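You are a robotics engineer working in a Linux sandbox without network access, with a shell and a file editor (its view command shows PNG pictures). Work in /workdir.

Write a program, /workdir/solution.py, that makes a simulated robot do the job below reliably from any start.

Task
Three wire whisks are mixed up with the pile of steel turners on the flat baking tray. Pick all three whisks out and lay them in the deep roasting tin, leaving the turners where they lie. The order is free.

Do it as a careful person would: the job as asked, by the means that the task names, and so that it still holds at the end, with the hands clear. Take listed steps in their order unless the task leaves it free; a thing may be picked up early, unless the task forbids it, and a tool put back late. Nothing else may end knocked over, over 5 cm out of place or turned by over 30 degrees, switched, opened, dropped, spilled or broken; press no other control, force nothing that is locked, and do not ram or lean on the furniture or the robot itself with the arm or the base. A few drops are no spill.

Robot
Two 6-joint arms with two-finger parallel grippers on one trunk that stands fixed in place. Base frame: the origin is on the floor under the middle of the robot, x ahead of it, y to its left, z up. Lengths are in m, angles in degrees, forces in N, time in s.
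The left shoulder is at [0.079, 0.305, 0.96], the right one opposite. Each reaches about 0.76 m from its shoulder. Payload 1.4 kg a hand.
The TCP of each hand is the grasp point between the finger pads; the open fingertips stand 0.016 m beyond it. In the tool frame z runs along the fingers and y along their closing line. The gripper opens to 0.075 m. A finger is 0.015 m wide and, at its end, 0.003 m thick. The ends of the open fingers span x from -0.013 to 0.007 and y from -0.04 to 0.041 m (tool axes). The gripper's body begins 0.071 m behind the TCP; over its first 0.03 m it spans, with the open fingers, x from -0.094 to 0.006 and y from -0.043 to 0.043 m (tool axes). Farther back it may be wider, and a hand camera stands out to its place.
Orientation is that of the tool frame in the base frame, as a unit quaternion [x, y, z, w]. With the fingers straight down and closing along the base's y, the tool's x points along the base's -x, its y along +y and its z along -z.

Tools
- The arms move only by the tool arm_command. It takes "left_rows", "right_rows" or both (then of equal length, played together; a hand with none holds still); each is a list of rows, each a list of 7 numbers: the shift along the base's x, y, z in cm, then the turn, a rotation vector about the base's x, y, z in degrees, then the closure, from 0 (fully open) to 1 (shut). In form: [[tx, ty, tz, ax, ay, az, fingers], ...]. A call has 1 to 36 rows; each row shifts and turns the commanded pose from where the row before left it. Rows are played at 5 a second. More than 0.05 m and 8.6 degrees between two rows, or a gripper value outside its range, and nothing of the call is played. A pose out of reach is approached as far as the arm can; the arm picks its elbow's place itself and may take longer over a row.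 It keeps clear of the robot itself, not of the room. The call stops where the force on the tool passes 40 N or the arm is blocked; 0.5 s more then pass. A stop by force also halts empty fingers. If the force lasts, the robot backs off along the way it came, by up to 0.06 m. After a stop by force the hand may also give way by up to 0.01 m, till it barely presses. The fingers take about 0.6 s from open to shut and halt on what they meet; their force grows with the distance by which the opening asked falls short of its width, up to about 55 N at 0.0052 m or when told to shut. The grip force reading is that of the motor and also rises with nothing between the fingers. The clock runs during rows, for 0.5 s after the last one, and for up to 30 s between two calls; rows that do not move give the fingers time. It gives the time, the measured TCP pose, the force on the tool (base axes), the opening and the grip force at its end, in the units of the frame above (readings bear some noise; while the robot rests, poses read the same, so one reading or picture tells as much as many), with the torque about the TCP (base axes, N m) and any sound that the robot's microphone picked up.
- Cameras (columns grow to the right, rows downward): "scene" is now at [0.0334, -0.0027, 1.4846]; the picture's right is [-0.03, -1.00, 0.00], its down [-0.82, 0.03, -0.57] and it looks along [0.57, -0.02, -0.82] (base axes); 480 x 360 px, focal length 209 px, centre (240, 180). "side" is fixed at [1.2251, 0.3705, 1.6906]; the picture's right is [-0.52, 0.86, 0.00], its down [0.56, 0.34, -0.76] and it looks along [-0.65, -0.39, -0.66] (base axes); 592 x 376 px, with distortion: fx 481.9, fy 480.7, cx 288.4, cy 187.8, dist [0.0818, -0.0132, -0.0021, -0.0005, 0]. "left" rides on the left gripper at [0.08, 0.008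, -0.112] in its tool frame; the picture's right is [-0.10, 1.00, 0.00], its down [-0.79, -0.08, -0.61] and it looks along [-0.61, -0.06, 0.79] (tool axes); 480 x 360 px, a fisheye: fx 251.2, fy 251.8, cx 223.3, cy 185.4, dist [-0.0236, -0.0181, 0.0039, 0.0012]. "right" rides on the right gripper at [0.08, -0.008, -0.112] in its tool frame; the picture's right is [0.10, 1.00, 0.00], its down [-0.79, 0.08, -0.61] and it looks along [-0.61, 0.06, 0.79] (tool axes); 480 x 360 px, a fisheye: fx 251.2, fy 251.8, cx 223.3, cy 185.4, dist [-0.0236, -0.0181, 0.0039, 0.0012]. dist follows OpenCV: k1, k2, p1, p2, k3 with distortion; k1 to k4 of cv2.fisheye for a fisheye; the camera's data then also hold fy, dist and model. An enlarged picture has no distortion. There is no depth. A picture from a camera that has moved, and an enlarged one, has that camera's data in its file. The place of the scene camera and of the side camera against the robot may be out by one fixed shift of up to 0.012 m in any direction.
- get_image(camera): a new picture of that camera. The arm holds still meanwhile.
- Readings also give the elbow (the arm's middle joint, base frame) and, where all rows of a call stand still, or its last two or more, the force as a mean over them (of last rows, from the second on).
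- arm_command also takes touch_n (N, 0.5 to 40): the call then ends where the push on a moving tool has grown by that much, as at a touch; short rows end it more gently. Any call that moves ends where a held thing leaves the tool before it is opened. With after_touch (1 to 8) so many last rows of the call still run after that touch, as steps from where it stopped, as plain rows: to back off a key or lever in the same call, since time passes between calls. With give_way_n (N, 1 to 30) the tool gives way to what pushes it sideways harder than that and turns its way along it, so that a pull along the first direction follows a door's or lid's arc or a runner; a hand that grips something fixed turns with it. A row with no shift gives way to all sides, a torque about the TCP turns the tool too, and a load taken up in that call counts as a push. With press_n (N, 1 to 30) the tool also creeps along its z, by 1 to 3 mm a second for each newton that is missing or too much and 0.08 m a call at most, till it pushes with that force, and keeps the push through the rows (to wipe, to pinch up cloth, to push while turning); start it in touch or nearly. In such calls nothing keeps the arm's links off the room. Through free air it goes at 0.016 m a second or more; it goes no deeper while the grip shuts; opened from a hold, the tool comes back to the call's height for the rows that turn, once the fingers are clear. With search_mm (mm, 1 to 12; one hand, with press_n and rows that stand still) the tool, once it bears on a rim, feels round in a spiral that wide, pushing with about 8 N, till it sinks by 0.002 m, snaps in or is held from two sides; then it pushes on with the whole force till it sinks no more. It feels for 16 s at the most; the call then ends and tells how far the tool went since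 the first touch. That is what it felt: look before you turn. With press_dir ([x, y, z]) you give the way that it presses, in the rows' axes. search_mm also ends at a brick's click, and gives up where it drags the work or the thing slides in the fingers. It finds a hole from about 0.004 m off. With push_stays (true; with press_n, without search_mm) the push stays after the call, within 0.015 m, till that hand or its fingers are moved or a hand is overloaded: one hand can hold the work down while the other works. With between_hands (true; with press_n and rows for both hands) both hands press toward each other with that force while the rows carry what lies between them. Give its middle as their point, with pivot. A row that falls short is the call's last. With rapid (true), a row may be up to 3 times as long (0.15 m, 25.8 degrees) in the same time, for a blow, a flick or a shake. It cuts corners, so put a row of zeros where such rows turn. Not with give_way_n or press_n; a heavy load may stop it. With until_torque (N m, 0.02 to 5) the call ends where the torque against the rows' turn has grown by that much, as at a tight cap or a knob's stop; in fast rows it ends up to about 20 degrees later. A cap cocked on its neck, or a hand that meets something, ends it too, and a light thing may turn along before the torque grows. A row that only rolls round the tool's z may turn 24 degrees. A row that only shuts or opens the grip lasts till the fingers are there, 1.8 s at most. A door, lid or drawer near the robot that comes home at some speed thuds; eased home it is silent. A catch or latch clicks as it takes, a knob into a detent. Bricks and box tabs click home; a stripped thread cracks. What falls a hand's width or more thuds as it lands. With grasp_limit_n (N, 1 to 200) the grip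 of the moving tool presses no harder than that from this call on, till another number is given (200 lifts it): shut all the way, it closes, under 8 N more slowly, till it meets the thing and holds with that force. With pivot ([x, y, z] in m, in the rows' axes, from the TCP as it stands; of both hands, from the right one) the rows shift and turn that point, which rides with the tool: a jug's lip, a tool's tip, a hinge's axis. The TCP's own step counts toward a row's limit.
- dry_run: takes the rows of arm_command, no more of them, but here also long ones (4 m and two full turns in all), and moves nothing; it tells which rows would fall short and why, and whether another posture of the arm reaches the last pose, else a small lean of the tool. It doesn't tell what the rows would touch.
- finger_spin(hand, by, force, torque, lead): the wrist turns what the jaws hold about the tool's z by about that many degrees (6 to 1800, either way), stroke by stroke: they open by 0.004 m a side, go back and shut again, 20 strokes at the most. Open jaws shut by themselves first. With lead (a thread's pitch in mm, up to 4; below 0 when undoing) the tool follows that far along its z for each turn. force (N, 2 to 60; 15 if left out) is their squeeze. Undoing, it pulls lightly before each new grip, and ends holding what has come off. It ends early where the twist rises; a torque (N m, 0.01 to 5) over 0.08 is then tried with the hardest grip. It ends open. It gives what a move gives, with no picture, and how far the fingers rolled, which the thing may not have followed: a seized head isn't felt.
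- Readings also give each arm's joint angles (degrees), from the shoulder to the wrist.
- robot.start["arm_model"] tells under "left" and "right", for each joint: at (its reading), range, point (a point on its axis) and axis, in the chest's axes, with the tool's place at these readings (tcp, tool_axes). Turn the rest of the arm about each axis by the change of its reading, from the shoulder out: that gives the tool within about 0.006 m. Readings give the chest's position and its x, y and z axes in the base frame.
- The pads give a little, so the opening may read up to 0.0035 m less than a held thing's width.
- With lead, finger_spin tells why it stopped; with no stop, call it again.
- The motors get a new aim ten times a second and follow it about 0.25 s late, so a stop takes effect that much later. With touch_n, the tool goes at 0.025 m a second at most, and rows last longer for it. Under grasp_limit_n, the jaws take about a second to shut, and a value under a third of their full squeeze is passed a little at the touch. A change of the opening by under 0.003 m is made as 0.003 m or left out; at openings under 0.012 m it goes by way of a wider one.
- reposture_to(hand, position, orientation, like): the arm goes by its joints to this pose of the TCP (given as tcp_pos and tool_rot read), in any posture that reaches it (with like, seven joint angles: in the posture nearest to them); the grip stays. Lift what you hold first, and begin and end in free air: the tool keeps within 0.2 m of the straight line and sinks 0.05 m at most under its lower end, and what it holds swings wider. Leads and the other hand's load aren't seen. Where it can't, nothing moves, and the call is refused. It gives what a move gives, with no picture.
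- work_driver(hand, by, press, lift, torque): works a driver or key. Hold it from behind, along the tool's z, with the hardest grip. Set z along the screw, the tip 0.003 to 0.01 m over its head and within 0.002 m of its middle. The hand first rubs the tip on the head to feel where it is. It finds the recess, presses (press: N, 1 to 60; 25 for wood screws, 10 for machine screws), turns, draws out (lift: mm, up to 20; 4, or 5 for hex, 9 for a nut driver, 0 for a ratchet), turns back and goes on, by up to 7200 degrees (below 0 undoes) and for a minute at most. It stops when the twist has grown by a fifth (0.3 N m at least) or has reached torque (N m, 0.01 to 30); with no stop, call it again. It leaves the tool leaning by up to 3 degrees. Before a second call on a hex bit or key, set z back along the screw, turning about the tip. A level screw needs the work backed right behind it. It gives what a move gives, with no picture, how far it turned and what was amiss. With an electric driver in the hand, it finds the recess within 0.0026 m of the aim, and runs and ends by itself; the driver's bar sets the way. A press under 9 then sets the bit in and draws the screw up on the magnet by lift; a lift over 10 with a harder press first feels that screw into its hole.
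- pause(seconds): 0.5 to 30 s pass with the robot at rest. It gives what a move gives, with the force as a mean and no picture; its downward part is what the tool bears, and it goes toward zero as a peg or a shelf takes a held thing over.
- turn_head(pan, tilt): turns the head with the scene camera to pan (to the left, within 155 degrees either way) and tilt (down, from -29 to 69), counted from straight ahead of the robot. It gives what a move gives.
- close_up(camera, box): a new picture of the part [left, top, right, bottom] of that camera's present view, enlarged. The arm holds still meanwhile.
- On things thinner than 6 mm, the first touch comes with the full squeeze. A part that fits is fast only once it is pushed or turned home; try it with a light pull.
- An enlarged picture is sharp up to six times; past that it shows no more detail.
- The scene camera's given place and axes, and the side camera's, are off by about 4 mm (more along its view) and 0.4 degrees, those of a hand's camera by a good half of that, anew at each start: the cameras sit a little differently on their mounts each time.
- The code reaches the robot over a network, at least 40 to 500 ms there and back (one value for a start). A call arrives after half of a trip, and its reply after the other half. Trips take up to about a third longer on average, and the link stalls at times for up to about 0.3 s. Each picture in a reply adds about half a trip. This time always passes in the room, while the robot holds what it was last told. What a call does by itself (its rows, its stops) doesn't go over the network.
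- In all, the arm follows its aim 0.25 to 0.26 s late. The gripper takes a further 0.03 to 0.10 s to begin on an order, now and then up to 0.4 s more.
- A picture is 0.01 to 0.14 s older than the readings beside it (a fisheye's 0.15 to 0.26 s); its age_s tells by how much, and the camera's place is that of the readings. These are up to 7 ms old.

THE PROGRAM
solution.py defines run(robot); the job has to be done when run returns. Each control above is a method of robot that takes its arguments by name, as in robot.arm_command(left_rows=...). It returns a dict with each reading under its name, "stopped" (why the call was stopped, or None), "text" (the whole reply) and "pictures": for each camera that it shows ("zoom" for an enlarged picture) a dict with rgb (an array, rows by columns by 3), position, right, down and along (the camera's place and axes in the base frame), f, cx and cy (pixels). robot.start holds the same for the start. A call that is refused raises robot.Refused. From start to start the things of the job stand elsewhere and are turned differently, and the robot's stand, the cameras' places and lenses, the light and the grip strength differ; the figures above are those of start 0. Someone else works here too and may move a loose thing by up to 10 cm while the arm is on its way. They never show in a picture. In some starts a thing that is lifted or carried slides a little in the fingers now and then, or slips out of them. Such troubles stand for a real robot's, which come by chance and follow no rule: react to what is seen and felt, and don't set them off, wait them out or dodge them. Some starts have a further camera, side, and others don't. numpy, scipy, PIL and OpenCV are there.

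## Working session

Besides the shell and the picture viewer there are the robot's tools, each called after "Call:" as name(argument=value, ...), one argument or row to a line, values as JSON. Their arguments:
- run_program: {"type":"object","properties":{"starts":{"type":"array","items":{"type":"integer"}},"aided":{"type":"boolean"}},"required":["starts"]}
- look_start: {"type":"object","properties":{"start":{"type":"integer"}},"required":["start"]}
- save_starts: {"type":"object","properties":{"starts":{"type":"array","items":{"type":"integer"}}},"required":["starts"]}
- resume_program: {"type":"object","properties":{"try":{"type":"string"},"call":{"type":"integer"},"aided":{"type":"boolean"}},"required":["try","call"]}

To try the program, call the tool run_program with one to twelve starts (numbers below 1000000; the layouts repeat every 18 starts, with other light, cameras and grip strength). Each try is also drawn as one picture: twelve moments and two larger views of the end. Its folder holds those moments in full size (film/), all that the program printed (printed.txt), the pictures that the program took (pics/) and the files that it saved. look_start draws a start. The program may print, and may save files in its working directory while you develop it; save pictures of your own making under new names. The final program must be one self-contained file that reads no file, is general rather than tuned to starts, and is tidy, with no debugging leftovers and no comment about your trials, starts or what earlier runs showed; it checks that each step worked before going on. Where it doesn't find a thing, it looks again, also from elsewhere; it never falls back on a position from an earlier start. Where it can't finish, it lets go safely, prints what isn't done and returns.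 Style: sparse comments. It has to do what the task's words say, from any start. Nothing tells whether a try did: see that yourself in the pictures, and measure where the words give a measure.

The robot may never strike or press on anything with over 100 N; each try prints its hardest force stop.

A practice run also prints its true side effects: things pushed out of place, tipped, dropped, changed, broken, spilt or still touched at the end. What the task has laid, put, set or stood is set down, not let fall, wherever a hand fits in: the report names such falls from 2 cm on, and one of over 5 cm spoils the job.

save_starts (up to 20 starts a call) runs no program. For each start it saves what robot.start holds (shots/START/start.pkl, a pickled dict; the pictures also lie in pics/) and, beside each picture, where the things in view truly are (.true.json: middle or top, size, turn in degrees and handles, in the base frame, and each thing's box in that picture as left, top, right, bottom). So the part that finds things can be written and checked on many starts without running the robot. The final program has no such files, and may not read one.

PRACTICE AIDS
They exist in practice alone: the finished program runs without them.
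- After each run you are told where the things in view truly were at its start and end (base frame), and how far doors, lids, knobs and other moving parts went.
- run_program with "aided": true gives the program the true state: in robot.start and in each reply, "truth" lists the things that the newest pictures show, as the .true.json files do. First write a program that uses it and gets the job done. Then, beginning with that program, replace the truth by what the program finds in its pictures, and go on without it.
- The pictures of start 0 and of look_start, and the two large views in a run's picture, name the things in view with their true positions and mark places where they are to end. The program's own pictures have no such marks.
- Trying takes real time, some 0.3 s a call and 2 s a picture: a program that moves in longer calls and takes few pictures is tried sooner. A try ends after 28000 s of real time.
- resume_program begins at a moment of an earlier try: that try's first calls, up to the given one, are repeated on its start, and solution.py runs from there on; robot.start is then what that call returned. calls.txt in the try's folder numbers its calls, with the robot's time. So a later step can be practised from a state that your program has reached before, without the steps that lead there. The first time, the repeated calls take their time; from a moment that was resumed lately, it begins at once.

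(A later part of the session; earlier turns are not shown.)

```bash
cd /workdir && wc -l src/*.py solution.py && cat src/a_geom.py src/b1_view.py src/b2_find.py
```

```text
   233 src/a_geom.py
    82 src/b1_view.py
   140 src/b2_find.py
    90 src/b3_whisk.py
   255 src/c_plan.py
   113 src/d_arms.py
   386 src/e_job.py
  1299 solution.py
  2598 total
"""Move three whisks from the baking tray into the roasting tin, passing them from hand to hand where needed."""
from collections import namedtuple

import cv2
import numpy as np
from scipy import ndimage
from scipy.spatial import cKDTree
from scipy.spatial.distance import cdist
from scipy.spatial.transform import Rotation

X, Y, Z = np.eye(3)
SIDE = {"left": 1, "right": -1}
OTHER = {"left": "right", "right": "left"}

# Arm: joints are azimuth, shoulder, elbow, wrist pitch, wrist yaw, roll.
SHOULDER_OUT, UPPER_ARM, FOREARM, ELBOW_BEND, WRIST = 0.02, 0.264, 0.2522, np.radians(13.76), 0.074
TCP_FROM_WRIST = np.array([0.044, 0.0, 0.1663])
JOINT_LOW = np.radians([-120, -80, 26, -88, -88, -118])
JOINT_HIGH = np.radians([120, 110, 170, 88, 88, 118])
FULL_OPENING = 0.075

TABLE = 0.86
FLOOR = TABLE + 0.004
TURNERS = FLOOR + 0.008
TIN_SIZE, TRAY_SIZE = (0.44, 0.32, 0.05), (0.40, 0.30, 0.02)

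# Whisk: radius against the distance from the butt of its handle.
WHISKS = 3
NECK, BELLY, LENGTH = 0.119, 0.241, 0.294
PROFILE = np.array([[0, 0.0085], [0.004, 0.011], [0.04, 0.0113], [0.08, 0.01], [NECK, 0.0077],
                    [0.133, 0.0077], [BELLY, 0.031], [0.277, 0.022], [0.289, 0.011], [LENGTH, 0.002]])
BALANCE, REST_TILT = 0.11, np.radians(5)
FINE = np.linspace(0.004, LENGTH - 0.004, 58)

Pose = namedtuple("Pose", "p R")
Whisk = namedtuple("Whisk", "butt axis")
Pan = namedtuple("Pan", "x y yaw size")


class Setback(Exception):
    """A step did not work out; the scene has to be looked at anew."""


# ---------------------------------------------------------------- geometry

def norm(v):
    return np.linalg.norm(v, axis=-1)


def unit(v):
    return v / norm(v)[..., None]


def dot(a, b):
    return (a * b).sum(-1)


def apply(R, v):
    return (R @ np.asarray(v)[..., None])[..., 0]


def over(value, limit):
    return np.maximum(value - limit, 0)


def grid(*axes):
    return [a.ravel() for a in np.meshgrid(*axes, indexing="ij")]


def turn(i, angle):
    angle = np.asarray(angle, float)
    j, k = (i + 1) % 3, (i + 2) % 3
    R = np.zeros(angle.shape + (3, 3))
    R[..., i, i] = 1
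    R[..., j, j] = R[..., k, k] = np.cos(angle)
    R[..., k, j], R[..., j, k] = np.sin(angle), -np.sin(angle)
    return R


def rotvec(R):
    return Rotation.from_matrix(R).as_rotvec()


def from_rotvec(v):
    return Rotation.from_rotvec(v).as_matrix()


def heading(yaw, tilt=0.0):
    yaw, tilt = np.broadcast_arrays(yaw, tilt)
    return np.stack([np.cos(yaw) * np.cos(tilt), np.sin(yaw) * np.cos(tilt), np.sin(tilt)], -1)


def frame(axis, up):
    side = unit(np.cross(up, axis))
    return np.stack([axis, side, np.cross(axis, side)], -1)


def pick_out(group, index):
    return type(group)(*(part[index] for part in group))


def arm_root(hand):
    return np.array([0.06, 0.3 * SIDE[hand], 0.96])


def skeleton(hand, q):
    """The places of the shoulder, the elbow and the two joints of the wrist."""
    slopes = np.insert(np.pi / 2 - np.cumsum(q[..., 1:4], -1) + [0, ELBOW_BEND, 0], 0, 0, -1)
    links = heading(q[..., :1], slopes) * np.array([SHOULDER_OUT, UPPER_ARM, FOREARM, WRIST])[:, None]
    return arm_root(hand) + np.cumsum(links, -2)


def forward(hand, q):
    azimuth, shoulder, elbow, pitch, yaw, roll = np.moveaxis(q, -1, 0)
    R = turn(2, azimuth) @ turn(1, shoulder + elbow + pitch) @ turn(0, yaw) @ turn(2, roll)
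    return Pose(skeleton(hand, q)[..., -1, :] + R @ TCP_FROM_WRIST, R)


def inverse(hand, pose):
    wrist = pose.p - pose.R @ TCP_FROM_WRIST - arm_root(hand)
    azimuth = np.arctan2(wrist[..., 1], wrist[..., 0])
    R = turn(2, -azimuth) @ pose.R
    pitch = np.arctan2(R[..., 0, 2], R[..., 2, 2]) % (2 * np.pi)
    out = norm(wrist[..., :2]) - WRIST * np.sin(pitch) - SHOULDER_OUT
    up = wrist[..., 2] - WRIST * np.cos(pitch)
    bend = np.arccos(np.clip((out**2 + up**2 - UPPER_ARM**2 - FOREARM**2) / (2 * UPPER_ARM * FOREARM), -1, 1))
    shoulder = np.arctan2(out, up) - np.arctan2(FOREARM * np.sin(bend), UPPER_ARM + FOREARM * np.cos(bend))
    elbow = bend + ELBOW_BEND
    return np.stack([azimuth, shoulder, elbow, pitch - shoulder - elbow,
                     -np.arcsin(np.clip(R[..., 1, 2], -1, 1)), np.arctan2(R[..., 1, 0], R[..., 1, 1])], -1)


def radius(s):
    return np.interp(s, *PROFILE.T)


def along(whisk, s):
    return whisk.butt + whisk.axis * np.asarray(s)[..., None]


def spine(whisk, s):
    return whisk.butt[..., None, :] + whisk.axis[..., None, :] * s[:, None]


def in_base(pose, held):
    return Whisk(pose.p + apply(pose.R, held.butt), apply(pose.R, held.axis))


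def in_tool(pose, whisk):
    return Whisk((whisk.butt - pose.p) @ pose.R, whisk.axis @ pose.R)


def hold(s, lean, facing, depth):
    """A whisk in the tool frame, gripped at s; with facing -1 the hand camera looks from the butt to the head."""
    s, lean, facing, depth = np.broadcast_arrays(s, lean, facing, depth)
    axis = np.stack([facing * np.cos(lean), 0 * lean, np.sin(lean)], -1)
    return Whisk(depth[..., None] * Z - 0.003 * X - axis * s[..., None], axis)


def grip_place(held):
    return dot(-0.003 * X - held.butt, held.axis)


def leaning(held, lean):
    """A held whisk after it has swung about its grip to this lean."""
    s, axis = grip_place(held), np.array([np.sign(held.axis[0]) * np.cos(lean), 0, np.sin(lean)])
    return Whisk(along(held, s) - s * axis, axis)


def tool_pose(whisk, held, roll):
    R = frame(whisk.axis, Z) @ turn(0, roll) @ np.swapaxes(frame(held.axis, -Z), -1, -2)
    return Pose(whisk.butt - apply(R, held.butt), R)


def backed(pose, distance):
    return Pose(pose.p - distance * pose.R[..., 2], pose.R)


def alike(a, b, distance, degrees):
    return norm(a.p - b.p) < distance and norm(rotvec(a.R @ b.R.T)) < np.radians(degrees)


def hand_points(pose, opening):
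    """Points on the outside of a hand; the first four are its fingertips."""
    sections = ((0.016, -0.013, 0.003, 2), (0.0, -0.022, 0.007, 3), (-0.02, -0.035, 0.011, 3),
                (-0.045, -0.056, 0.016, 4), (-0.071, -0.094, 0.022, 5))
    points = [(x, side * (opening / 2 + thick), z) for z, back, thick, n in sections
              for x in np.linspace(back, 0.007, n) for side in (-1, 1)]
    points += [(x, side * y, z) for side in (-1, 1) for x, y, z in
               ((-0.094, 0.055, -0.095), (-0.044, 0.055, -0.095), (0.006, 0.055, -0.095), (0.085, 0.022, -0.104),
                (0.104, 0.022, -0.125), (0.04, 0.008, -0.128), (-0.044, 0.04, -0.15), (-0.044, 0.05, -0.21))]
    return pose.p[..., None, :] + np.array(points) @ np.swapaxes(pose.R, -1, -2)


def in_pan(pan, points):
    return (points - [pan.x, pan.y, 0]) @ turn(2, pan.yaw)


def from_pan(pan, points):
    return points @ turn(2, pan.yaw).T + [pan.x, pan.y, 0]


def outside(pan, points):
    """Level distance to a pan's wall, negative inside it."""
    beyond = np.abs(in_pan(pan, points)[..., :2]) - np.array(pan.size[:2]) / 2
    return norm(np.maximum(beyond, 0)) + np.minimum(beyond.max(-1), 0)


def gap_to_wall(pan, points):
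    return np.hypot(outside(pan, points), over(points[..., 2], TABLE + pan.size[2]))


def gap_to_whisk(whisk, points):
    s = np.clip((points - whisk.butt) @ whisk.axis, 0, LENGTH)
    return norm(points - along(whisk, s)) - radius(s)


def apart(a, b):
    places = np.array([0, NECK])
    return norm(spine(a, places) - spine(b, places)).max(-1)


def crossing(a, b):
    """For each place on a's axis, the nearest place on b's, seen from above, and how far off that is."""
    distances = cdist(spine(a, FINE)[:, :2], spine(b, FINE)[:, :2])
    return FINE[distances.argmin(1)], distances.min(1)


def rests_on(a, b):
    s, distance = crossing(a, b)
    return np.where(distance < 0.5 * (radius(FINE) + radius(s)), along(b, s)[:, 2] + 0.7 * radius(s), 0)


# ---------------------------------------------------------------- pictures

def sample(image, uv):
    """Bilinear values of an image at pixel places of any shape; zero beyond its border."""
    flat = np.ascontiguousarray(uv, np.float32).reshape(-1, uv.shape[-2], 2)
    parts = [cv2.remap(image, flat[i:i + 30000], None, cv2.INTER_LINEAR) for i in range(0, len(flat), 30000)]
    return np.concatenate(parts).reshape(uv.shape[:-1] + image.shape[2:])


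def blur(image, sigma):
    return cv2.GaussianBlur(image, (0, 0), sigma)


def gradient(image):
    return cv2.Scharr(image, -1, 1, 0) / 32, cv2.Scharr(image, -1, 0, 1) / 32


def grey(rgb):
    return np.sqrt(rgb.astype(np.float32).mean(-1) + 8) * 20


class Camera:
    def __init__(self, picture):
        self.position = np.array(picture["position"], float)
        self.axes = np.array([picture["right"], picture["down"], picture["along"]], float)
        self.focal = np.array([picture["f"], picture.get("fy", picture["f"])])
        self.centre = np.array([picture["cx"], picture["cy"]])
        self.fisheye = picture["dist"] if picture.get("model") == "fisheye" else None

    def project(self, points):
        local = (points - self.position) @ self.axes.T
        if self.fisheye is None:
            scale = 1 / np.maximum(local[..., 2], 0.01)
        else:
            off_axis = np.hypot(local[..., 0], local[..., 1]) + 1e-9
            angle = np.arctan2(off_axis, local[..., 2])
            scale = angle * np.polyval([*self.fisheye[::-1], 1], np.minimum(angle, 1.6)**2) / off_axis
        return local[..., :2] * scale[..., None] * self.focal + self.centre


def enlarged(robot, region, focal=800):
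    """The head's view of a region, stitched from close-ups: its camera, grey values and where it is filled."""
    whole = robot.get_image(camera="scene")["pictures"]["scene"]
    camera, size = Camera(whole), np.array(whole["rgb"].shape[1::-1])
    zoom = min(focal / whole["f"], 6)
    uv = np.clip(camera.project(region), 1, size - 1)
    low, high = uv.min(0), uv.max(0)
    tile = size / zoom
    counts = np.maximum(np.ceil((high - low - 0.06 * tile) / (0.94 * tile)), 1).astype(int)
    starts = [np.linspace(a, b - t, n) if n > 1 else [(a + b - t) / 2] for a, b, t, n in zip(low, high, tile, counts)]
    corners = np.clip(np.stack(grid(*starts), -1), 0, size - tile)
    camera.focal, camera.centre = np.full(2, whole["f"] * zoom), (camera.centre - corners.min(0)) * zoom
    canvas = tuple(int(n) for n in (np.ptp(corners, axis=0) + tile) * zoom)
    total, weights = np.zeros((2,) + canvas[::-1], np.float32)
    for corner in corners:
        if not ((uv > corner) & (uv < corner + tile)).all(1).any():
            continue
        part = robot.close_up(camera="scene", box=[float(v) for v in (*corner, *(corner + tile))])["pictures"]["zoom"]
        scale = camera.focal[0] / part["f"]
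        shift = camera.centre - scale * np.array([part["cx"], part["cy"]])
        matrix = np.array([[scale, 0, shift[0]], [0, scale, shift[1]]])
        values = grey(part["rgb"])
        weight = np.outer(*(np.clip(np.minimum(np.arange(n), np.arange(n)[::-1]) - 1, 0, 20) for n in values.shape))
        weight = cv2.warpAffine(weight.astype(np.float32), matrix, canvas)
        total += weight * cv2.warpAffine(values, matrix, canvas, flags=cv2.INTER_CUBIC, borderMode=cv2.BORDER_REPLICATE)
        weights += weight
    return camera, total / np.maximum(weights, 1e-6), weights > 0


def own_hand(camera, pose, opening, shape):
    """Where a hand hides the view of its own camera."""
    parts = [[(x, y, z) for x in (-0.094, 0.01) for y in (-0.05, 0.05) for z in (-0.064, -0.13)]]
    for side in (-1, 1):
        parts.append([(x, side * (opening / 2 + y), z) for z, back, thick in ((0.017, -0.013, 0.003), (-0.071, -0.094, 0.028))
                      for x in (back, 0.007) for y in (0, thick)])
    mask = np.zeros(shape, np.uint8)
    for corners in map(np.array, parts):
        points = np.linspace(corners[:, None], corners[None], 8).reshape(-1, 3)
        cv2.fillConvexPoly(mask, cv2.convexHull(np.rint(camera.project(pose.p + points @ pose.R.T)).astype(np.int32)), 1)
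    return mask > 0


def whole_arm(camera, hand, pose, opening, shape):
    """Where an arm hides the view of the head."""
    joints = skeleton(hand, inverse(hand, pose))
    upper_arm, forearm = np.linspace(*joints[:2], 9), np.linspace(*joints[1:3], 9) + 0.025 * Z
    wrist = np.r_[np.linspace(*joints[2:], 3), np.linspace(joints[3], joints[3] + 0.066 * pose.R[:, 2], 3)]
    mask = np.zeros(shape, np.uint8)
    for points, size in ((upper_arm, 0.065), (forearm, 0.055), (wrist, 0.046), (hand_points(pose, opening), 0.011)):
        sizes = size * camera.focal[0] / np.maximum((points - camera.position) @ camera.axes[2], 0.1)
        for centre, pixels in zip(np.rint(camera.project(points)), sizes):
            cv2.circle(mask, (int(centre[0]), int(centre[1])), int(pixels), 1, -1)
    return mask > 0


class View:
    """A picture reduced to the direction and the clearness of its lines."""

    def __init__(self, camera, values, filled):
        self.camera, self.values, self.filled = camera, values, filled
        self.usable = cv2.erode(filled.astype(np.float32), np.ones((7, 7)), borderValue=0)
        gx, gy = gradient(blur(values, 0.7) - blur(values, 2))
        tensor = np.dstack([gy * gy - gx * gx, -2 * gx * gy, gx * gx + gy * gy])
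        smooth = blur(tensor, 1.8)
        grain = np.percentile(smooth[self.usable > 0, 2], 25) + 0.02
        self.lines = smooth[..., :2] / (smooth[..., 2:] + 6 * grain) * self.usable[..., None]
        self.slopes = np.dstack(gradient(blur(values, 0.6))) * self.usable[..., None] / (12 * np.sqrt(grain))

    def agreement(self, uv, tangent):
        """From 0 to 1: how clearly the lines at these pixels run along the given unit tangents."""
        lines = sample(self.lines, uv)
        clearness = np.hypot(lines[..., 0], lines[..., 1]) + 1e-6
        x, y = tangent[..., 0], tangent[..., 1]
        return clearness * np.exp(10 * ((lines[..., 0] * (x * x - y * y) + lines[..., 1] * 2 * x * y) / clearness - 1))

    def edge(self, uv, tangent):
        slopes = sample(self.slopes, uv)
        across = np.abs(slopes[..., 0] * tangent[..., 1] - slopes[..., 1] * tangent[..., 0])
        return across / (1 + across + 2 * np.abs(dot(slopes, tangent)))

    def wire(self, uv, tangent):
        """An edge a pixel to either side, as a thin line has."""
        return np.maximum(*(self.edge(uv + tangent[..., ::-1] * np.float32([side, -side]), tangent) for side in (-1, 1)))

    def seen(self, values, uv, middling):
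        """Values of a measure, with pixels that are out of sight counted as middling."""
        return values + middling * (1 - sample(self.usable, uv))

    def trace(self, curves):
        """Pixel places and unit tangents at the middles of the pieces of curves in space."""
        uv = self.camera.project(curves).astype(np.float32)
        step = np.diff(uv, axis=-2)
        return uv[..., :-1, :] + step / 2, step / (norm(step)[..., None] + 1e-6)


class Plan:
    """The lines of a view as if they lay in one level plane, sorted by direction."""
    CELL, DIRECTIONS = 0.004, 60

    def __init__(self, view, low, high, z):
        self.low, self.z = np.array(low), z
        x, y = np.meshgrid(*(np.arange(a, b, self.CELL / 2) for a, b in zip(low, high)))
        points = np.stack([x, y, np.full_like(x, z)], -1)
        uv = view.camera.project(points)
        (ux, vx), (uy, vy) = (np.moveaxis(view.camera.project(points + 0.001 * a) - uv, -1, 0) for a in (X, Y))
        lines = sample(view.lines, uv)
        slant = np.arctan2(lines[..., 1], lines[..., 0]) / 2
        du, dv = np.cos(slant), np.sin(slant)
        direction = np.arctan2(ux * dv - vx * du, vy * du - uy * dv).astype(np.float32)
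        self.angles = np.arange(2 * self.DIRECTIONS) * np.pi / self.DIRECTIONS
        self.layers = [cv2.pyrDown(norm(lines) * np.exp(20 * (np.cos(2 * (direction - np.float32(a))) - 1)))
                       for a in self.angles[:self.DIRECTIONS]]

    def stroke(self, i, length):
        """How well a line of that length and of the i-th direction, centred on each cell, is borne out."""
        half = int(length / self.CELL / 2)
        kernel = np.zeros((2 * half + 1,) * 2, np.float32)
        cells = np.rint(np.linspace(-half, half, 4 * half)[:, None] * heading(self.angles[i])[:2]).astype(int) + half
        np.add.at(kernel, (cells[:, 1], cells[:, 0]), 1 / len(cells))
        return cv2.filter2D(self.layers[i % self.DIRECTIONS], -1, kernel, borderType=cv2.BORDER_CONSTANT).clip(0)

    def shifted(self, layer, offset):
        return cv2.warpAffine(layer, np.c_[np.eye(2), -offset[:2] / self.CELL], layer.shape[::-1])

    def peaks(self, scores, count, spacing):
        """Places and directions of the best local maxima."""
        scores = np.array(scores)
        best, which = scores.max(0), scores.argmax(0)
        size = int(spacing / self.CELL) * 2 + 1
        rows, columns = np.nonzero((best >= cv2.dilate(best, np.ones((size, size)))) & (best > 0))
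        order = np.argsort(-best[rows, columns])[:count]
        return [(np.r_[self.low + self.CELL * np.array([c, r]), self.z], self.angles[which[r, c]])
                for r, c in zip(rows[order], columns[order])]


def climb(score, spread, rounds=10, count=200):
    """Cross-entropy search round zero: the best offset and its score."""
    rng = np.random.default_rng(0)
    mean, cover = np.zeros(len(spread)), np.diag(np.square(spread))
    best = (-np.inf, mean)
    for _ in range(rounds):
        tries = np.vstack([mean, best[1], rng.multivariate_normal(mean, cover, count)])
        values = score(tries)
        elite = tries[np.argsort(-values)[:count // 10]]
        best = (values.max(), elite[0])
        cover = 0.25 * cover + 0.75 * (elite - mean).T @ (elite - mean) / len(elite)
        mean = elite.mean(0)
    return best[1], best[0]


def pan_score(view, size, x, y, yaw, lift):
    """Lines along the rim and the foot of each wall, and none just above the rim."""
    corners = np.array([[1, 1, 0], [1, -1, 0], [-1, -1, 0], [-1, 1, 0], [1, 1, 0]]) * size / 2
    sides = np.moveaxis(np.linspace(corners[:-1], corners[1:], 26)[2:-2], 0, 1)
    curves = apply(turn(2, yaw)[:, None, None], sides) + np.stack([x, y, TABLE + lift], -1)[:, None, None]
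    uv, tangent = view.trace(curves + (size[2] - 0.001) * Z)
    rim = view.seen(view.agreement(uv, tangent) * (1 + view.wire(uv, tangent)) / 2, uv, 0.3).mean(-1)
    uv, tangent = view.trace(curves + 0.003 * Z)
    foot = view.seen(view.agreement(uv, tangent), uv, 0.3).mean(-1)
    above = view.agreement(*view.trace(curves + (size[2] + 0.016) * Z)).mean(-1)
    return (0.7 * np.sqrt(rim) + 0.3 * np.sqrt(foot) - 0.1 * above).mean(-1) - 0.01 * (lift / 0.012)**2


def fit_pan(view, guess, trust=1.0):
    start = np.array([*guess[:3], 0])
    offset, score = climb(lambda d: pan_score(view, guess.size, *(start + d).T) - 0.01 * (norm(d * [1, 1, 0.2, 0]) / trust)**2,
                          [0.008, 0.008, 0.02, 0.006], 8, 120)
    return Pan(*(start + offset)[:3], guess.size), score


def find_pans(view, size, low, high):
    """Pans of a size with their scores, the likeliest first."""
    plan = Plan(view, low, high, TABLE + size[2])
    count, scores = plan.DIRECTIONS, []
    for i in range(count):
        sides = []
        for j, length, width in ((i, size[0], size[1]), (i + count // 2, size[1], size[0])):
            stroke = np.sqrt(cv2.dilate(plan.stroke(j, length - 0.04), np.ones((3, 3))))
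            sides += [plan.shifted(stroke, heading(plan.angles[j] + np.pi / 2) * side * width / 2) for side in (-1, 1)]
        scores.append(np.mean(sides, 0))
    return sorted((fit_pan(view, Pan(*p[:2], yaw, size)) for p, yaw in plan.peaks(scores, 6, 0.015)), key=lambda fit: -fit[1])
```

```bash
cd /workdir && cat src/b3_whisk.py src/c_plan.py
```

```text
def whisk_cues(view, whisk):
    """How well each part of a whisk shows at these poses; parts out of sight count as middling."""
    across = unit(np.cross(whisk.axis, whisk.butt - view.camera.position))[:, None, None]
    toward = np.cross(whisk.axis[:, None, None], across)

    def surface(s, radii, angles):
        return spine(whisk, s)[:, None] + radii[:, None] * (np.sin(angles)[:, None, None] * across
                                                            + np.cos(angles)[:, None, None] * toward)

    def seen(measure, uv, tangent, middling):
        return view.seen(measure(uv, tangent), uv, middling).mean((1, 2))

    def flanks(s, radii):
        uv, tangent = view.trace(surface(s, radii, np.radians([-90, 90])))
        normal = tangent[..., ::-1] * np.float32([1, -1])
        return uv, tangent, normal * np.sign(dot(normal, uv - uv[:, ::-1]))[..., None]

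    def arc(s):
        s = np.array([s])
        return view.trace(np.swapaxes(surface(s, radius(s), np.radians(np.linspace(-60, 60, 8))), 1, 2))

    cues = {}
    s = np.linspace(0.004, NECK - 0.002, 21)
    cues["stripes"] = seen(view.agreement, *view.trace(surface(s, radius(s), np.radians([-55, -25, 0, 25, 55]))), 0.6)
    uv, tangent, out = flanks(s, radius(s))
    cues["outline"] = seen(view.edge, uv, tangent, 0.4)
    cues["halo"] = np.mean([seen(view.edge, uv + d * out, tangent, 0.15) for d in (3, 5, 7)], 0)
    s = np.linspace(NECK + 0.01, BELLY - 0.002, 17)
    fan = np.interp(s, [NECK, BELLY], [0.0045, 0.03])
    lines = spine(whisk, s)[:, None] + np.outer(np.linspace(-0.95, 0.95, 8), fan)[..., None] * across
    cues["fan"] = seen(view.agreement, *view.trace(lines), 0.5)
    uv, tangent, _ = flanks(s, 0.85 * fan)
    straight = view.trace(spine(whisk, s))[1][:, None]
    cues["flare"] = seen(lambda uv, tangent: view.agreement(uv, tangent) - view.agreement(uv, straight), uv, tangent, 0.15)
    uv, tangent, out = flanks(s, fan)
    cues["fan_outline"] = seen(view.wire, uv - out, tangent, 0.45)
    cues["fan_halo"] = np.mean([seen(view.edge, uv + d * out, tangent, 0.15) for d in (4, 6, 8)], 0)
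    s = np.linspace(BELLY + 0.003, LENGTH - 0.002, 10)
    cues["head"] = seen(view.agreement, *flanks(s, radius(s) - 0.001)[:2], 0.4)
    s = np.linspace(-0.014, -0.004, 3)
    cues["beyond"] = seen(view.agreement, *view.trace(surface(s, np.full(3, 0.01), np.radians([-70, -30, 0, 30, 70]))), 0.1)
    cues["butt"] = seen(view.wire, *arc(0.0), 0.3)
    cues["neck"] = seen(view.wire, *arc(NECK), 0.2)
    return cues


WEIGHTS = dict(stripes=0.5, outline=1.0, halo=-0.8, fan=0.8, flare=0.6, fan_outline=0.4, fan_halo=-0.4, head=0.25, beyond=-0.15, butt=0.1, neck=0.1)


def whisk_score(view, whisk):
    return sum(WEIGHTS[name] * value for name, value in whisk_cues(view, whisk).items())


def fit_whisk(view, guess, up, spread, trust):
    """Refine a whisk; the five offsets are along it, across it, up, and its swing and tilt."""
    axes = frame(guess.axis, up)

    def moved(d):
        axis = unit(np.insert(d[..., 3:], 0, 1, -1) @ axes.T)
        return Whisk(along(guess, 0.1) + d[..., :3] @ axes.T - 0.1 * axis, axis)

    offset, score = climb(lambda d: whisk_score(view, moved(d)) - 0.01 * ((d / trust)**2).sum(1), spread, 12, 200)
    return moved(offset), score


def whisk_candidates(view, low, high, z, count):
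    """Places where lines fan out from the end of a band of parallel ones."""
    plan = Plan(view, low, high, z)
    n = len(plan.angles)
    strokes = [plan.stroke(i, 0.1) for i in range(plan.DIRECTIONS)] * 2
    rays = [plan.shifted(stroke, 0.085 * heading(a)) for stroke, a in zip(strokes, plan.angles)]
    scores = []
    for i, a in enumerate(plan.angles):
        handle = blur(plan.shifted(strokes[i], -0.04 * heading(a)), 1.2)
        sides = [sum(rays[(i + side * j) % n] for j in (2, 3, 4)) / 3 for side in (-1, 1)]
        scores.append(handle * np.sqrt(sides[0] * sides[1]))
    return [Whisk(p - 0.1 * heading(yaw, REST_TILT), heading(yaw, REST_TILT)) for p, yaw in plan.peaks(scores, count, 0.016)]


def distinct(camera, fits, known=()):
    """Fits from the best down, without those that cover a better one or a known whisk in the picture."""
    kept = []
    for whisk, score in sorted(fits, key=lambda fit: -fit[1]):
        rays = spine(whisk, FINE) - camera.position
        others = [*known, *(other for other, _ in kept)]
        gaps = [cdist(unit(rays), unit(spine(other, FINE) - camera.position)).min(1) * norm(rays) for other in others]
        if all((gap < 0.012).mean() < 0.4 for gap in gaps):
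            kept.append((whisk, score))
    return kept

# ---------------------------------------------------------------- planning

PICK_OPENING, RELEASE_OPENING, PASS_OPENING, HELD_OPENING = 0.05, 0.042, 0.06, 0.02
APPROACH = 0.10
MOST_LEAN, SAG, STEEPEST = np.radians([30, 50, 80])
IMPOSSIBLE = 1000.0
HANDOVER_COST = 4.0
SPINE = np.array([0.005, 0.04, 0.08, 0.12, 0.16, 0.2, 0.24, 0.27])

Pick = namedtuple("Pick", "cost hand whisk held pose roll")
Place = namedtuple("Place", "cost whisk pose above")
Handover = namedtuple("Handover", "cost giver_pose taken roll")


class Scene:
    """The pans, and the whisks in the order in which they came to lie."""

    def __init__(self, tin, tray, whisks):
        self.tin, self.tray, self.whisks = tin, tray, whisks
        self.pans = [pan for pan in (tin, tray) if pan]

    def without(self, whisk):
        return Scene(self.tin, self.tray, [w for w in self.whisks if w is not whisk])

    def with_tin_at(self, tin):
        """The scene after the tin has been moved with all that lies in it."""
        swing = (tin.yaw - self.tin.yaw + np.pi / 2) % np.pi - np.pi / 2
        tin = tin._replace(yaw=self.tin.yaw + swing)
        return Scene(tin, self.tray, [Whisk(from_pan(tin, in_pan(self.tin, w.butt)), turn(2, swing) @ w.axis)
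                                      if self.in_tin(w) else w for w in self.whisks])

    def split(self, whisk):
        """The scene that was there before a whisk, and the whisks that came after it."""
        k = [w is whisk for w in self.whisks].index(True)
        return Scene(self.tin, self.tray, self.whisks[:k]), self.whisks[k + 1:]

    def in_tin(self, whisk):
        return outside(self.tin, spine(whisk, FINE)).max() < 0.004

    def let_down(self, whisk):
        """The height at its balance point and the slope with which a whisk rests on what is under it."""
        points = spine(whisk, FINE)
        ground = np.where(outside(self.tray, points) < 0, TURNERS, FLOOR) if self.tray else np.full(len(FINE), FLOOR)
        # A butt that only just reaches a wall is taken to lie inside it.
        walls = [np.where((abs(outside(pan, points)) < 0.003) & (FINE > 0.02), TABLE + pan.size[2], 0) for pan in self.pans]
        needed = np.max([ground] + walls + [rests_on(whisk, w) for w in self.whisks], 0) + radius(FINE)
        slopes = np.linspace(-0.4, 0.4, 81)
        heights = (needed - slopes[:, None] * (FINE - BALANCE)).max(1)
        return heights.min(), slopes[heights.argmin()]

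    def gap(self, points):
        return np.min([gap_to_wall(pan, points) for pan in self.pans] + [gap_to_whisk(w, points) for w in self.whisks], 0)

    def whisk_gap(self, whisk):
        return (self.gap(spine(whisk, SPINE)) - radius(SPINE)).min(-1)


def strain(hand, *poses):
    """Cost of coming near the ends of the joints."""
    slack = np.min([joint_slack(inverse(hand, pose)) for pose in poses], 0)
    return np.where(slack > 2, (over(14, slack) / 6)**2, IMPOSSIBLE)


def joint_slack(q):
    """Degrees left to the nearest end of a joint; near full stretch, 1.5 mm of reach count as a degree."""
    reach = (UPPER_ARM + FOREARM) * (np.cos((JOINT_LOW[2] - ELBOW_BEND) / 2) - np.cos((q[..., 2] - ELBOW_BEND) / 2))
    return np.minimum(np.degrees(np.minimum(q - JOINT_LOW, JOINT_HIGH - q).min(-1)), reach / 0.0015)


def crowding(gap, wanted):
    return (2 * over(wanted, gap) / wanted)**3


def lowest(whisk):
    return (spine(whisk, SPINE)[..., 2] - radius(SPINE)).min(-1)


def sagging(pose, held):
    """Where the whisk would hang after a slide in the fingers."""
    return in_base(pose, leaning(held, min(np.arcsin(held.axis[2]) + SAG, STEEPEST)))


def sag_cost(pose, held):
    return (over(TABLE + TIN_SIZE[2], lowest(sagging(pose, held))) / 0.012)**2


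def aloft(hand, pose, held):
    """A pose for carrying: higher than the given one, or with the whisk's head tipped up."""
    rise, slant, tip, lean = grid(np.arange(0, 0.13, 0.015), [0, 1], np.radians([0, 10, 20, 30]), np.radians([0, 10, 20, 30]))
    outward = from_rotvec(np.outer(-lean, turn(2, inverse(hand, pose)[0]) @ Y))
    poses = Pose(pose.p + rise[:, None] * (Z - slant[:, None] * pose.R[:, 2] * [1, 1, 0]),
                 outward @ pose.R @ turn(1, np.sign(held.axis[0]) * tip))
    cost = strain(hand, poses) + sag_cost(poses, held) + (rise / 0.06)**2 + (tip / 0.3)**2 + (lean / 0.25)**2 + 0.1 * slant
    return pick_out(poses, cost.argmin()) if cost.min() < IMPOSSIBLE else pose


def plan_pick(scene, whisk, hand, failures=()):
    """The best grip on a whisk's handle; it differs from grips that have failed at the same place."""
    s, lean, facing, roll = grid([0.093, 0.08, 0.06, 0.035], np.radians(np.arange(-30, 41, 10)), [-1, 1],
                                 np.radians(np.arange(-50, 51, 5)))
    tips = hand_points(tool_pose(whisk, hold(s, lean, facing, 0.0), roll), PICK_OPENING)[:, :4, 2].min(1)
    held = hold(s, lean, facing, np.clip(FLOOR - tips, -0.002, 0.003))
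    pose = tool_pose(whisk, held, roll)
    points = np.concatenate([hand_points(backed(pose, d), PICK_OPENING) for d in (0, 0.015, 0.04)], 1)
    cost = (strain(hand, pose, backed(pose, APPROACH)) + (roll / 0.45)**2 + (lean / 0.35)**2 + (0.093 - s) / 0.015
            + 2.5 * (facing > 0) + crowding(scene.without(whisk).gap(points).min(1), 0.012)
            + (over(FLOOR - 0.003, points[..., 2].min(1)) / 0.004)**2)
    for failed in failures:
        cost += 3 * np.exp(-(norm(pose.p - failed.p) / 0.025)**2)
    k = cost.argmin()
    return Pick(cost[k], hand, whisk, pick_out(held, k), pick_out(pose, k), roll[k])


def plan_lift(hand, pose):
    """As straight up as the arm's reach allows."""
    for slant in (0, 0.5):
        lifted = Pose(pose.p + APPROACH * (Z - slant * pose.R[:, 2] * [1, 1, 0]), pose.R)
        if joint_slack(inverse(hand, lifted)) > 5:
            return lifted
    return backed(pose, APPROACH)


def resting(middle, yaw, ground):
    axis = heading(yaw, REST_TILT)
    butt = middle - axis * LENGTH / 2
    butt[..., 2] = ground + radius(0.006)
    return Whisk(butt, axis)


def plan_setting_down(scene, hand, held, spots, spot_cost, ground):
    """The best of some resting places for a held whisk, with the tool's pose there and above it."""
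    spot_cost = spot_cost + crowding(scene.whisk_gap(spots), 0.035)
    spot, roll, slant = grid(np.argsort(spot_cost)[:150], np.radians(np.arange(-50, 51, 5)), [0.0, 1.0])
    whisk = pick_out(spots, spot)
    # A whisk that hangs steeply in the fingers swings back as it touches down.
    pose = tool_pose(whisk, leaning(held, np.clip(np.arcsin(held.axis[2]), -MOST_LEAN, MOST_LEAN)), roll)
    points = hand_points(pose, RELEASE_OPENING)
    short = over(ground + 0.1 * norm(points - pose.p[:, None]), points[..., 2]).max(1)
    pose = Pose(pose.p + short[:, None] * Z, pose.R)
    droop = over(ground, lowest(in_base(pose, held)))
    rise = Z - slant[:, None] * pose.R[..., 2] * [1, 1, 0]
    above = Pose(pose.p + rise * (0.11 + droop[:, None]), pose.R)
    cost = spot_cost[spot] + strain(hand, pose, above, backed(pose, 0.06)) + (roll / 0.4)**2 + 0.5 * slant + (short / 0.012)**2
    cost += 2 * (Scene(scene.tin, None, []).whisk_gap(sagging(above, held)) < 0.008)
    best = np.argsort(cost)[:400]
    points = np.concatenate([hand_points(backed(pick_out(pose, best), d), RELEASE_OPENING) for d in (0, 0.02)], 1)
    sinking = Whisk(whisk.butt[best] + 0.025 * rise[best], whisk.axis[best])
    cost = cost[best] + crowding(scene.gap(points).min(1), 0.028) + crowding(scene.whisk_gap(sinking), 0.025)
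    k = best[cost.argmin()]
    return Place(cost.min(), pick_out(whisk, k), pick_out(pose, k), aloft(hand, pick_out(above, k), held))


def plan_place(scene, hand, held):
    """Whisks go lengthwise into three lanes of the tin, so that each leaves room for the next."""
    shift, lane, way, skew = grid([-0.035, -0.018, 0, 0.018, 0.035], np.arange(-0.105, 0.11, 0.015),
                                  [0, np.pi], np.radians([-12, -6, 0, 6, 12]))
    middle = from_pan(scene.tin, np.stack([shift, lane, 0 * lane], -1))
    spots = resting(middle, scene.tin.yaw + way + skew, FLOOR)
    to_come = WHISKS - 1 - sum(map(scene.in_tin, scene.whisks))
    off_lane = np.minimum(np.abs(lane), np.abs(np.abs(lane) - 0.09))
    cost = (1 if to_come > 0 else 0.1) * ((off_lane / 0.01)**2 + (skew / 0.05)**2)
    return plan_setting_down(scene, hand, held, spots, cost, FLOOR)


def plan_put_back(scene, hand, held):
    """A free place across the tray, for a whisk that cannot go on to the tin."""
    lane, way = grid(np.arange(-0.13, 0.131, 0.01), [-np.pi / 2, np.pi / 2])
    spots = resting(from_pan(scene.tray, lane[:, None] * X), scene.tray.yaw + way, TURNERS)
    return plan_setting_down(Scene(scene.tin, None, scene.whisks), hand, held, spots, 0 * lane, TURNERS + 0.004)


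def finger_cloud(pose, opening):
    z, share, side = grid(np.arange(0.016, -0.072, -0.008), np.linspace(0, 1, 6), [-1, 1])
    back = np.interp(-z, [-0.016, 0.02, 0.045, 0.071], [-0.013, -0.035, -0.056, -0.094])
    local = np.stack([0.007 + share * (back - 0.007), side * (opening / 2 + 0.002 + 0.1 * (0.016 - z)), z], -1)
    return np.concatenate([pose.p + local @ pose.R.T, hand_points(pose, opening)[34:]])


def gap_between_hands(held, taken, roll_apart):
    whisk = Whisk(np.zeros(3), X)
    giver, taker = tool_pose(whisk, held, 0.0), tool_pose(whisk, taken, roll_apart)
    return min(cdist(finger_cloud(giver, a), finger_cloud(taker, b)).min()
               for a, b in ((HELD_OPENING, PASS_OPENING), (HELD_OPENING, HELD_OPENING), (RELEASE_OPENING, HELD_OPENING)))


def plan_handover(scene, giver, held):
    """Where the two hands meet, and how the taker grips so that it can lay the whisk in the tin."""
    taker = OTHER[giver]
    x, y, z, yaw = grid([0.4, 0.45, 0.5], np.arange(-0.1, 0.11, 0.05), [1.05], np.radians(np.arange(-180, 180, 15)))
    axis = heading(yaw)
    whisk = Whisk((np.stack([x, y, z], -1) - 0.07 * axis)[:, None], axis[:, None])
    rolls = np.radians(np.arange(-80, 81, 10))

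    def side_cost(hand, grip):
        pose = tool_pose(whisk, grip, rolls)
        pose = Pose(pose.p, np.broadcast_to(pose.R, pose.p.shape + (3,)))
        low = hand_points(pose, PASS_OPENING)[..., 2].min(-1)
        wrist = (pose.p - pose.R @ TCP_FROM_WRIST)[..., 1] - y[:, None]
        return pose, (strain(hand, pose, backed(pose, 0.08)) + (over(1.0, low) / 0.01)**2
                      + (over(0.1, SIDE[hand] * wrist) / 0.02)**2)

    giver_pose, giver_cost = side_cost(giver, held)
    giver_cost = giver_cost + ((y / 0.1)**2 + ((x - 0.45) / 0.1)**2 + (over(0.42, x + 0.2 * axis[:, 0]) / 0.05)**2)[:, None]
    steps = np.subtract.outer(np.arange(len(rolls)), np.arange(len(rolls)))
    best = Handover(np.inf, None, None, None)
    free_s = [0.028, 0.04] if grip_place(held) > 0.07 else [0.1, 0.088]
    for s, lean, facing in zip(*grid(free_s, np.radians([0, 20]), [-1, 1])):
        taken = hold(s, lean, facing, 0.002)
        pair_cost = np.full(steps.shape, IMPOSSIBLE)
        for step in (-14, -12, -10, 10, 12, 14):
            gap = gap_between_hands(held, taken, np.radians(-10 * step))
            pair_cost[steps == step] = crowding(gap, 0.028) if gap > 0.01 else IMPOSSIBLE
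        cost = giver_cost[:, :, None] + side_cost(taker, taken)[1][:, None, :] + pair_cost
        k, i, j = np.unravel_index(cost.argmin(), cost.shape)
        total = cost.min() + plan_place(scene, taker, taken).cost + 1.5 * (facing > 0) + 0.5 * (s == free_s[0])
        if total < best.cost:
            best = Handover(total, pick_out(giver_pose, (k, i)), taken, rolls[j])
    return best


def clear_of_giver(taken, planned, seen):
    """The taker's grip, shifted away from the giver's if that seems nearer than planned; half of that is camera error."""
    s = grip_place(taken)
    way = np.sign(s - grip_place(planned))
    shifted = np.clip(s + way * over(way * (grip_place(seen) - grip_place(planned)), 0.005) / 2, 0.025, NECK - 0.012)
    if way * (shifted - grip_place(seen)) < 0.025:
        raise Setback("the first hand leaves no room on the handle")
    return Whisk(along(taken, s - shifted), taken.axis)


def plan_route(scene, hand, start, goal, held=None, obstacles=None):
    """A path through joint space, bowed so that the hand and its load stay clear of things, low and over the table."""
    t = np.linspace(0, 1, 13)[:, None]
    first, last = inverse(hand, start), inverse(hand, goal)
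    bows = np.zeros((135, 6))
    bows[:, 1:5] = np.radians(np.stack(grid([0, -8, -18], [0, -8, 8, -18, 18], [0, -12, 12], [0, -12, 12]), -1))
    q = first + (last - first) * t + np.sin(np.pi * t) * bows[:, None]
    pose = forward(hand, q)
    points = hand_points(pose, FULL_OPENING if held is None else HELD_OPENING)
    gap = np.minimum(scene.gap(points), points[..., 2] - FLOOR - 0.01).min(-1)
    cost = 0.5 * norm(bows) + IMPOSSIBLE * (joint_slack(q[:, 1:-1]).min(1) < min(3, *joint_slack(q[0, [0, -1]])))
    if held is not None:
        whisk = in_base(pose, held)
        gap = np.minimum(gap, scene.whisk_gap(whisk))
        middle = along(whisk, NECK)
        cost += (sag_cost(pose, held) + over(middle[..., 2], 1.05) / 0.05 + over(0.39, middle[..., 0]) / 0.03
                 + (whisk.axis[..., 2] / 0.6)**2).mean(1)
        points = np.concatenate([points, spine(whisk, SPINE)], -2)
    if obstacles is not None:
        gap = np.minimum(gap, cKDTree(obstacles).query(points)[0].min(-1) - 0.015)
    cost += crowding(gap, 0.04).mean(1) * 4
    fine = np.linspace(0, 1, 200)[:, None]
    return forward(hand, first + (last - first) * fine + np.sin(np.pi * fine) * bows[cost.argmin()])
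```

```bash
cd /workdir && cat src/d_arms.py; cat dev/build.sh dev/sub.py
```

```text
# ---------------------------------------------------------------- arms

class Arms:
    def __init__(self, robot):
        self.robot = robot
        self.reading = robot.start
        self.aim = {hand: self.pose(hand) for hand in SIDE}
        self.closure = dict.fromkeys(SIDE, 0.0)

    def pose(self, hand):
        R = Rotation.from_quat(self.reading[hand + "_tool_rot"]).as_matrix()
        return Pose(np.array(self.reading[hand + "_tcp_pos"]), R)

    def trail(self, hand):
        """How far the soft joints leave the hand off its aim."""
        return self.pose(hand).p - self.aim[hand].p

    def opening(self, hand):
        return self.reading[hand + "_grip_width"]

    def points(self, hand):
        return hand_points(self.pose(hand), self.opening(hand))

    def play(self, stops, **options):
        """Take each hand through its list of poses, one a row."""
        count = max(map(len, stops.values()))
        for first in range(0, count, 36):
            rows, trail = {}, {hand: self.trail(hand) for hand in stops}
            for hand, poses in stops.items():
                rows[hand + "_rows"] = []
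                for i in range(first, min(first + 36, count)):
                    last, pose = self.aim[hand], poses[min(i, len(poses) - 1)]
                    row = [*100 * (pose.p - last.p), *np.degrees(rotvec(pose.R @ last.R.T)), self.closure[hand]]
                    rows[hand + "_rows"].append([float(value) for value in row])
                    self.aim[hand] = pose
            self.reading = self.robot.arm_command(**rows, **options)
            if self.reading["stopped"]:
                self.aim.update({hand: self.pose(hand) for hand in stops})
                raise Setback(self.reading["stopped"])
            if any("out of reach" in key for key in self.reading):
                self.aim.update({hand: Pose(self.pose(hand).p - trail[hand], self.pose(hand).R) for hand in stops})
                if all(alike(self.aim[hand], poses[-1], 0.025, 12) for hand, poses in stops.items()):
                    return
                raise Setback("the arm does not reach its place")

    def follow(self, paths, pace=1.0, **options):
        stops = {}
        for hand, path in paths.items():
            turns = norm(rotvec(path.R[1:] @ np.swapaxes(path.R[:-1], 1, 2)))
            rows = np.r_[0, np.cumsum(np.maximum(norm(np.diff(path.p, axis=0)) / 0.025, turns / np.radians(5)))]
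            t = np.linspace(0, 1, int(rows[-1] / pace) + 2)[1:]
            index = np.searchsorted(rows, rows[-1] * t * t * (3 - 2 * t))
            index[-1] = len(rows) - 1
            stops[hand] = [pick_out(path, i) for i in index]
        self.play(stops, **options)

    def line(self, hand, goal):
        start, t = self.aim[hand], np.linspace(0, 1, 200)[:, None]
        return Pose(start.p + t * (goal.p - start.p), from_rotvec(t * rotvec(goal.R @ start.R.T)) @ start.R)

    def move(self, hand, goal, pace=0.6, **options):
        self.follow({hand: self.line(hand, goal)}, pace, **options)

    def swing(self, goals):
        """Straight through joint space; for free air."""
        self.follow({hand: forward(hand, np.linspace(inverse(hand, self.aim[hand]), inverse(hand, goal), 200))
                     for hand, goal in goals.items()})

    def corrected(self, hand, goal):
        """The aim that brings the hand to goal if it goes on trailing its aim as it does now."""
        return Pose(goal.p - np.clip(self.trail(hand), -0.018, 0.018), self.aim[hand].R @ self.pose(hand).R.T @ goal.R)

    def reach(self, hand, goal, tries):
        for k in range(tries):
            aim = self.corrected(hand, goal)
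            if joint_slack(inverse(hand, aim)) < 1:
                aim = goal
            self.move(hand, aim, 0.4)
            if norm(self.pose(hand).p - goal.p) < 0.004 + 0.001 * k:
                return

    def pin(self, hand):
        """Make sure of the aim, which a stopped call leaves uncertain."""
        aim = self.aim[hand]
        self.reading = self.robot.reposture_to(hand=hand, position=aim.p.tolist(), like=list(self.reading[hand + "_joint angles"]),
                                               orientation=Rotation.from_matrix(aim.R).as_quat().tolist())

    def prepare(self, hand, opening):
        """The fingers go to this opening during the next move."""
        self.closure[hand] = float(np.clip(1 - opening / FULL_OPENING, 0, 1))

    def set_opening(self, hand, opening):
        self.prepare(hand, opening)
        self.play({hand: [self.aim[hand]] * 3})

    def ease(self, hand):
        """Stop pressing on what is under the hand."""
        excess = over(self.trail(hand)[2], 0.007)
        if excess > 0.002:
            self.play({hand: [Pose(self.aim[hand].p + excess * Z, self.aim[hand].R)]})


def raised(hand, pose):
    """The pose high over a hand's place, with the fingers leaning away from the robot as far as that needs."""
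    across = turn(2, inverse(hand, pose)[0]) @ Y
    poses = Pose(np.r_[pose.p[:2], max(pose.p[2], 1.0)], from_rotvec(np.outer(np.radians([0, -15, -30, -45]), across)) @ pose.R)
    return Pose(poses.p, poses.R[strain(hand, poses).argmin()])


def parked(hand):
    return forward(hand, np.radians([80 * SIDE[hand], -5, 85, 70, 0, 0]))


#!/bin/bash
cd /workdir && cat src/a_geom.py src/b*.py src/c_plan.py src/d_arms.py "$@" > solution.py
def sub(f,a,b):
    f='/workdir/src/'+[x for x in __import__('os').listdir('/workdir/src') if x.startswith(f)][0]
    s=open(f).read(); assert s.count(a)==1,(f,a,s.count(a)); open(f,'w').write(s.replace(a,b))
```

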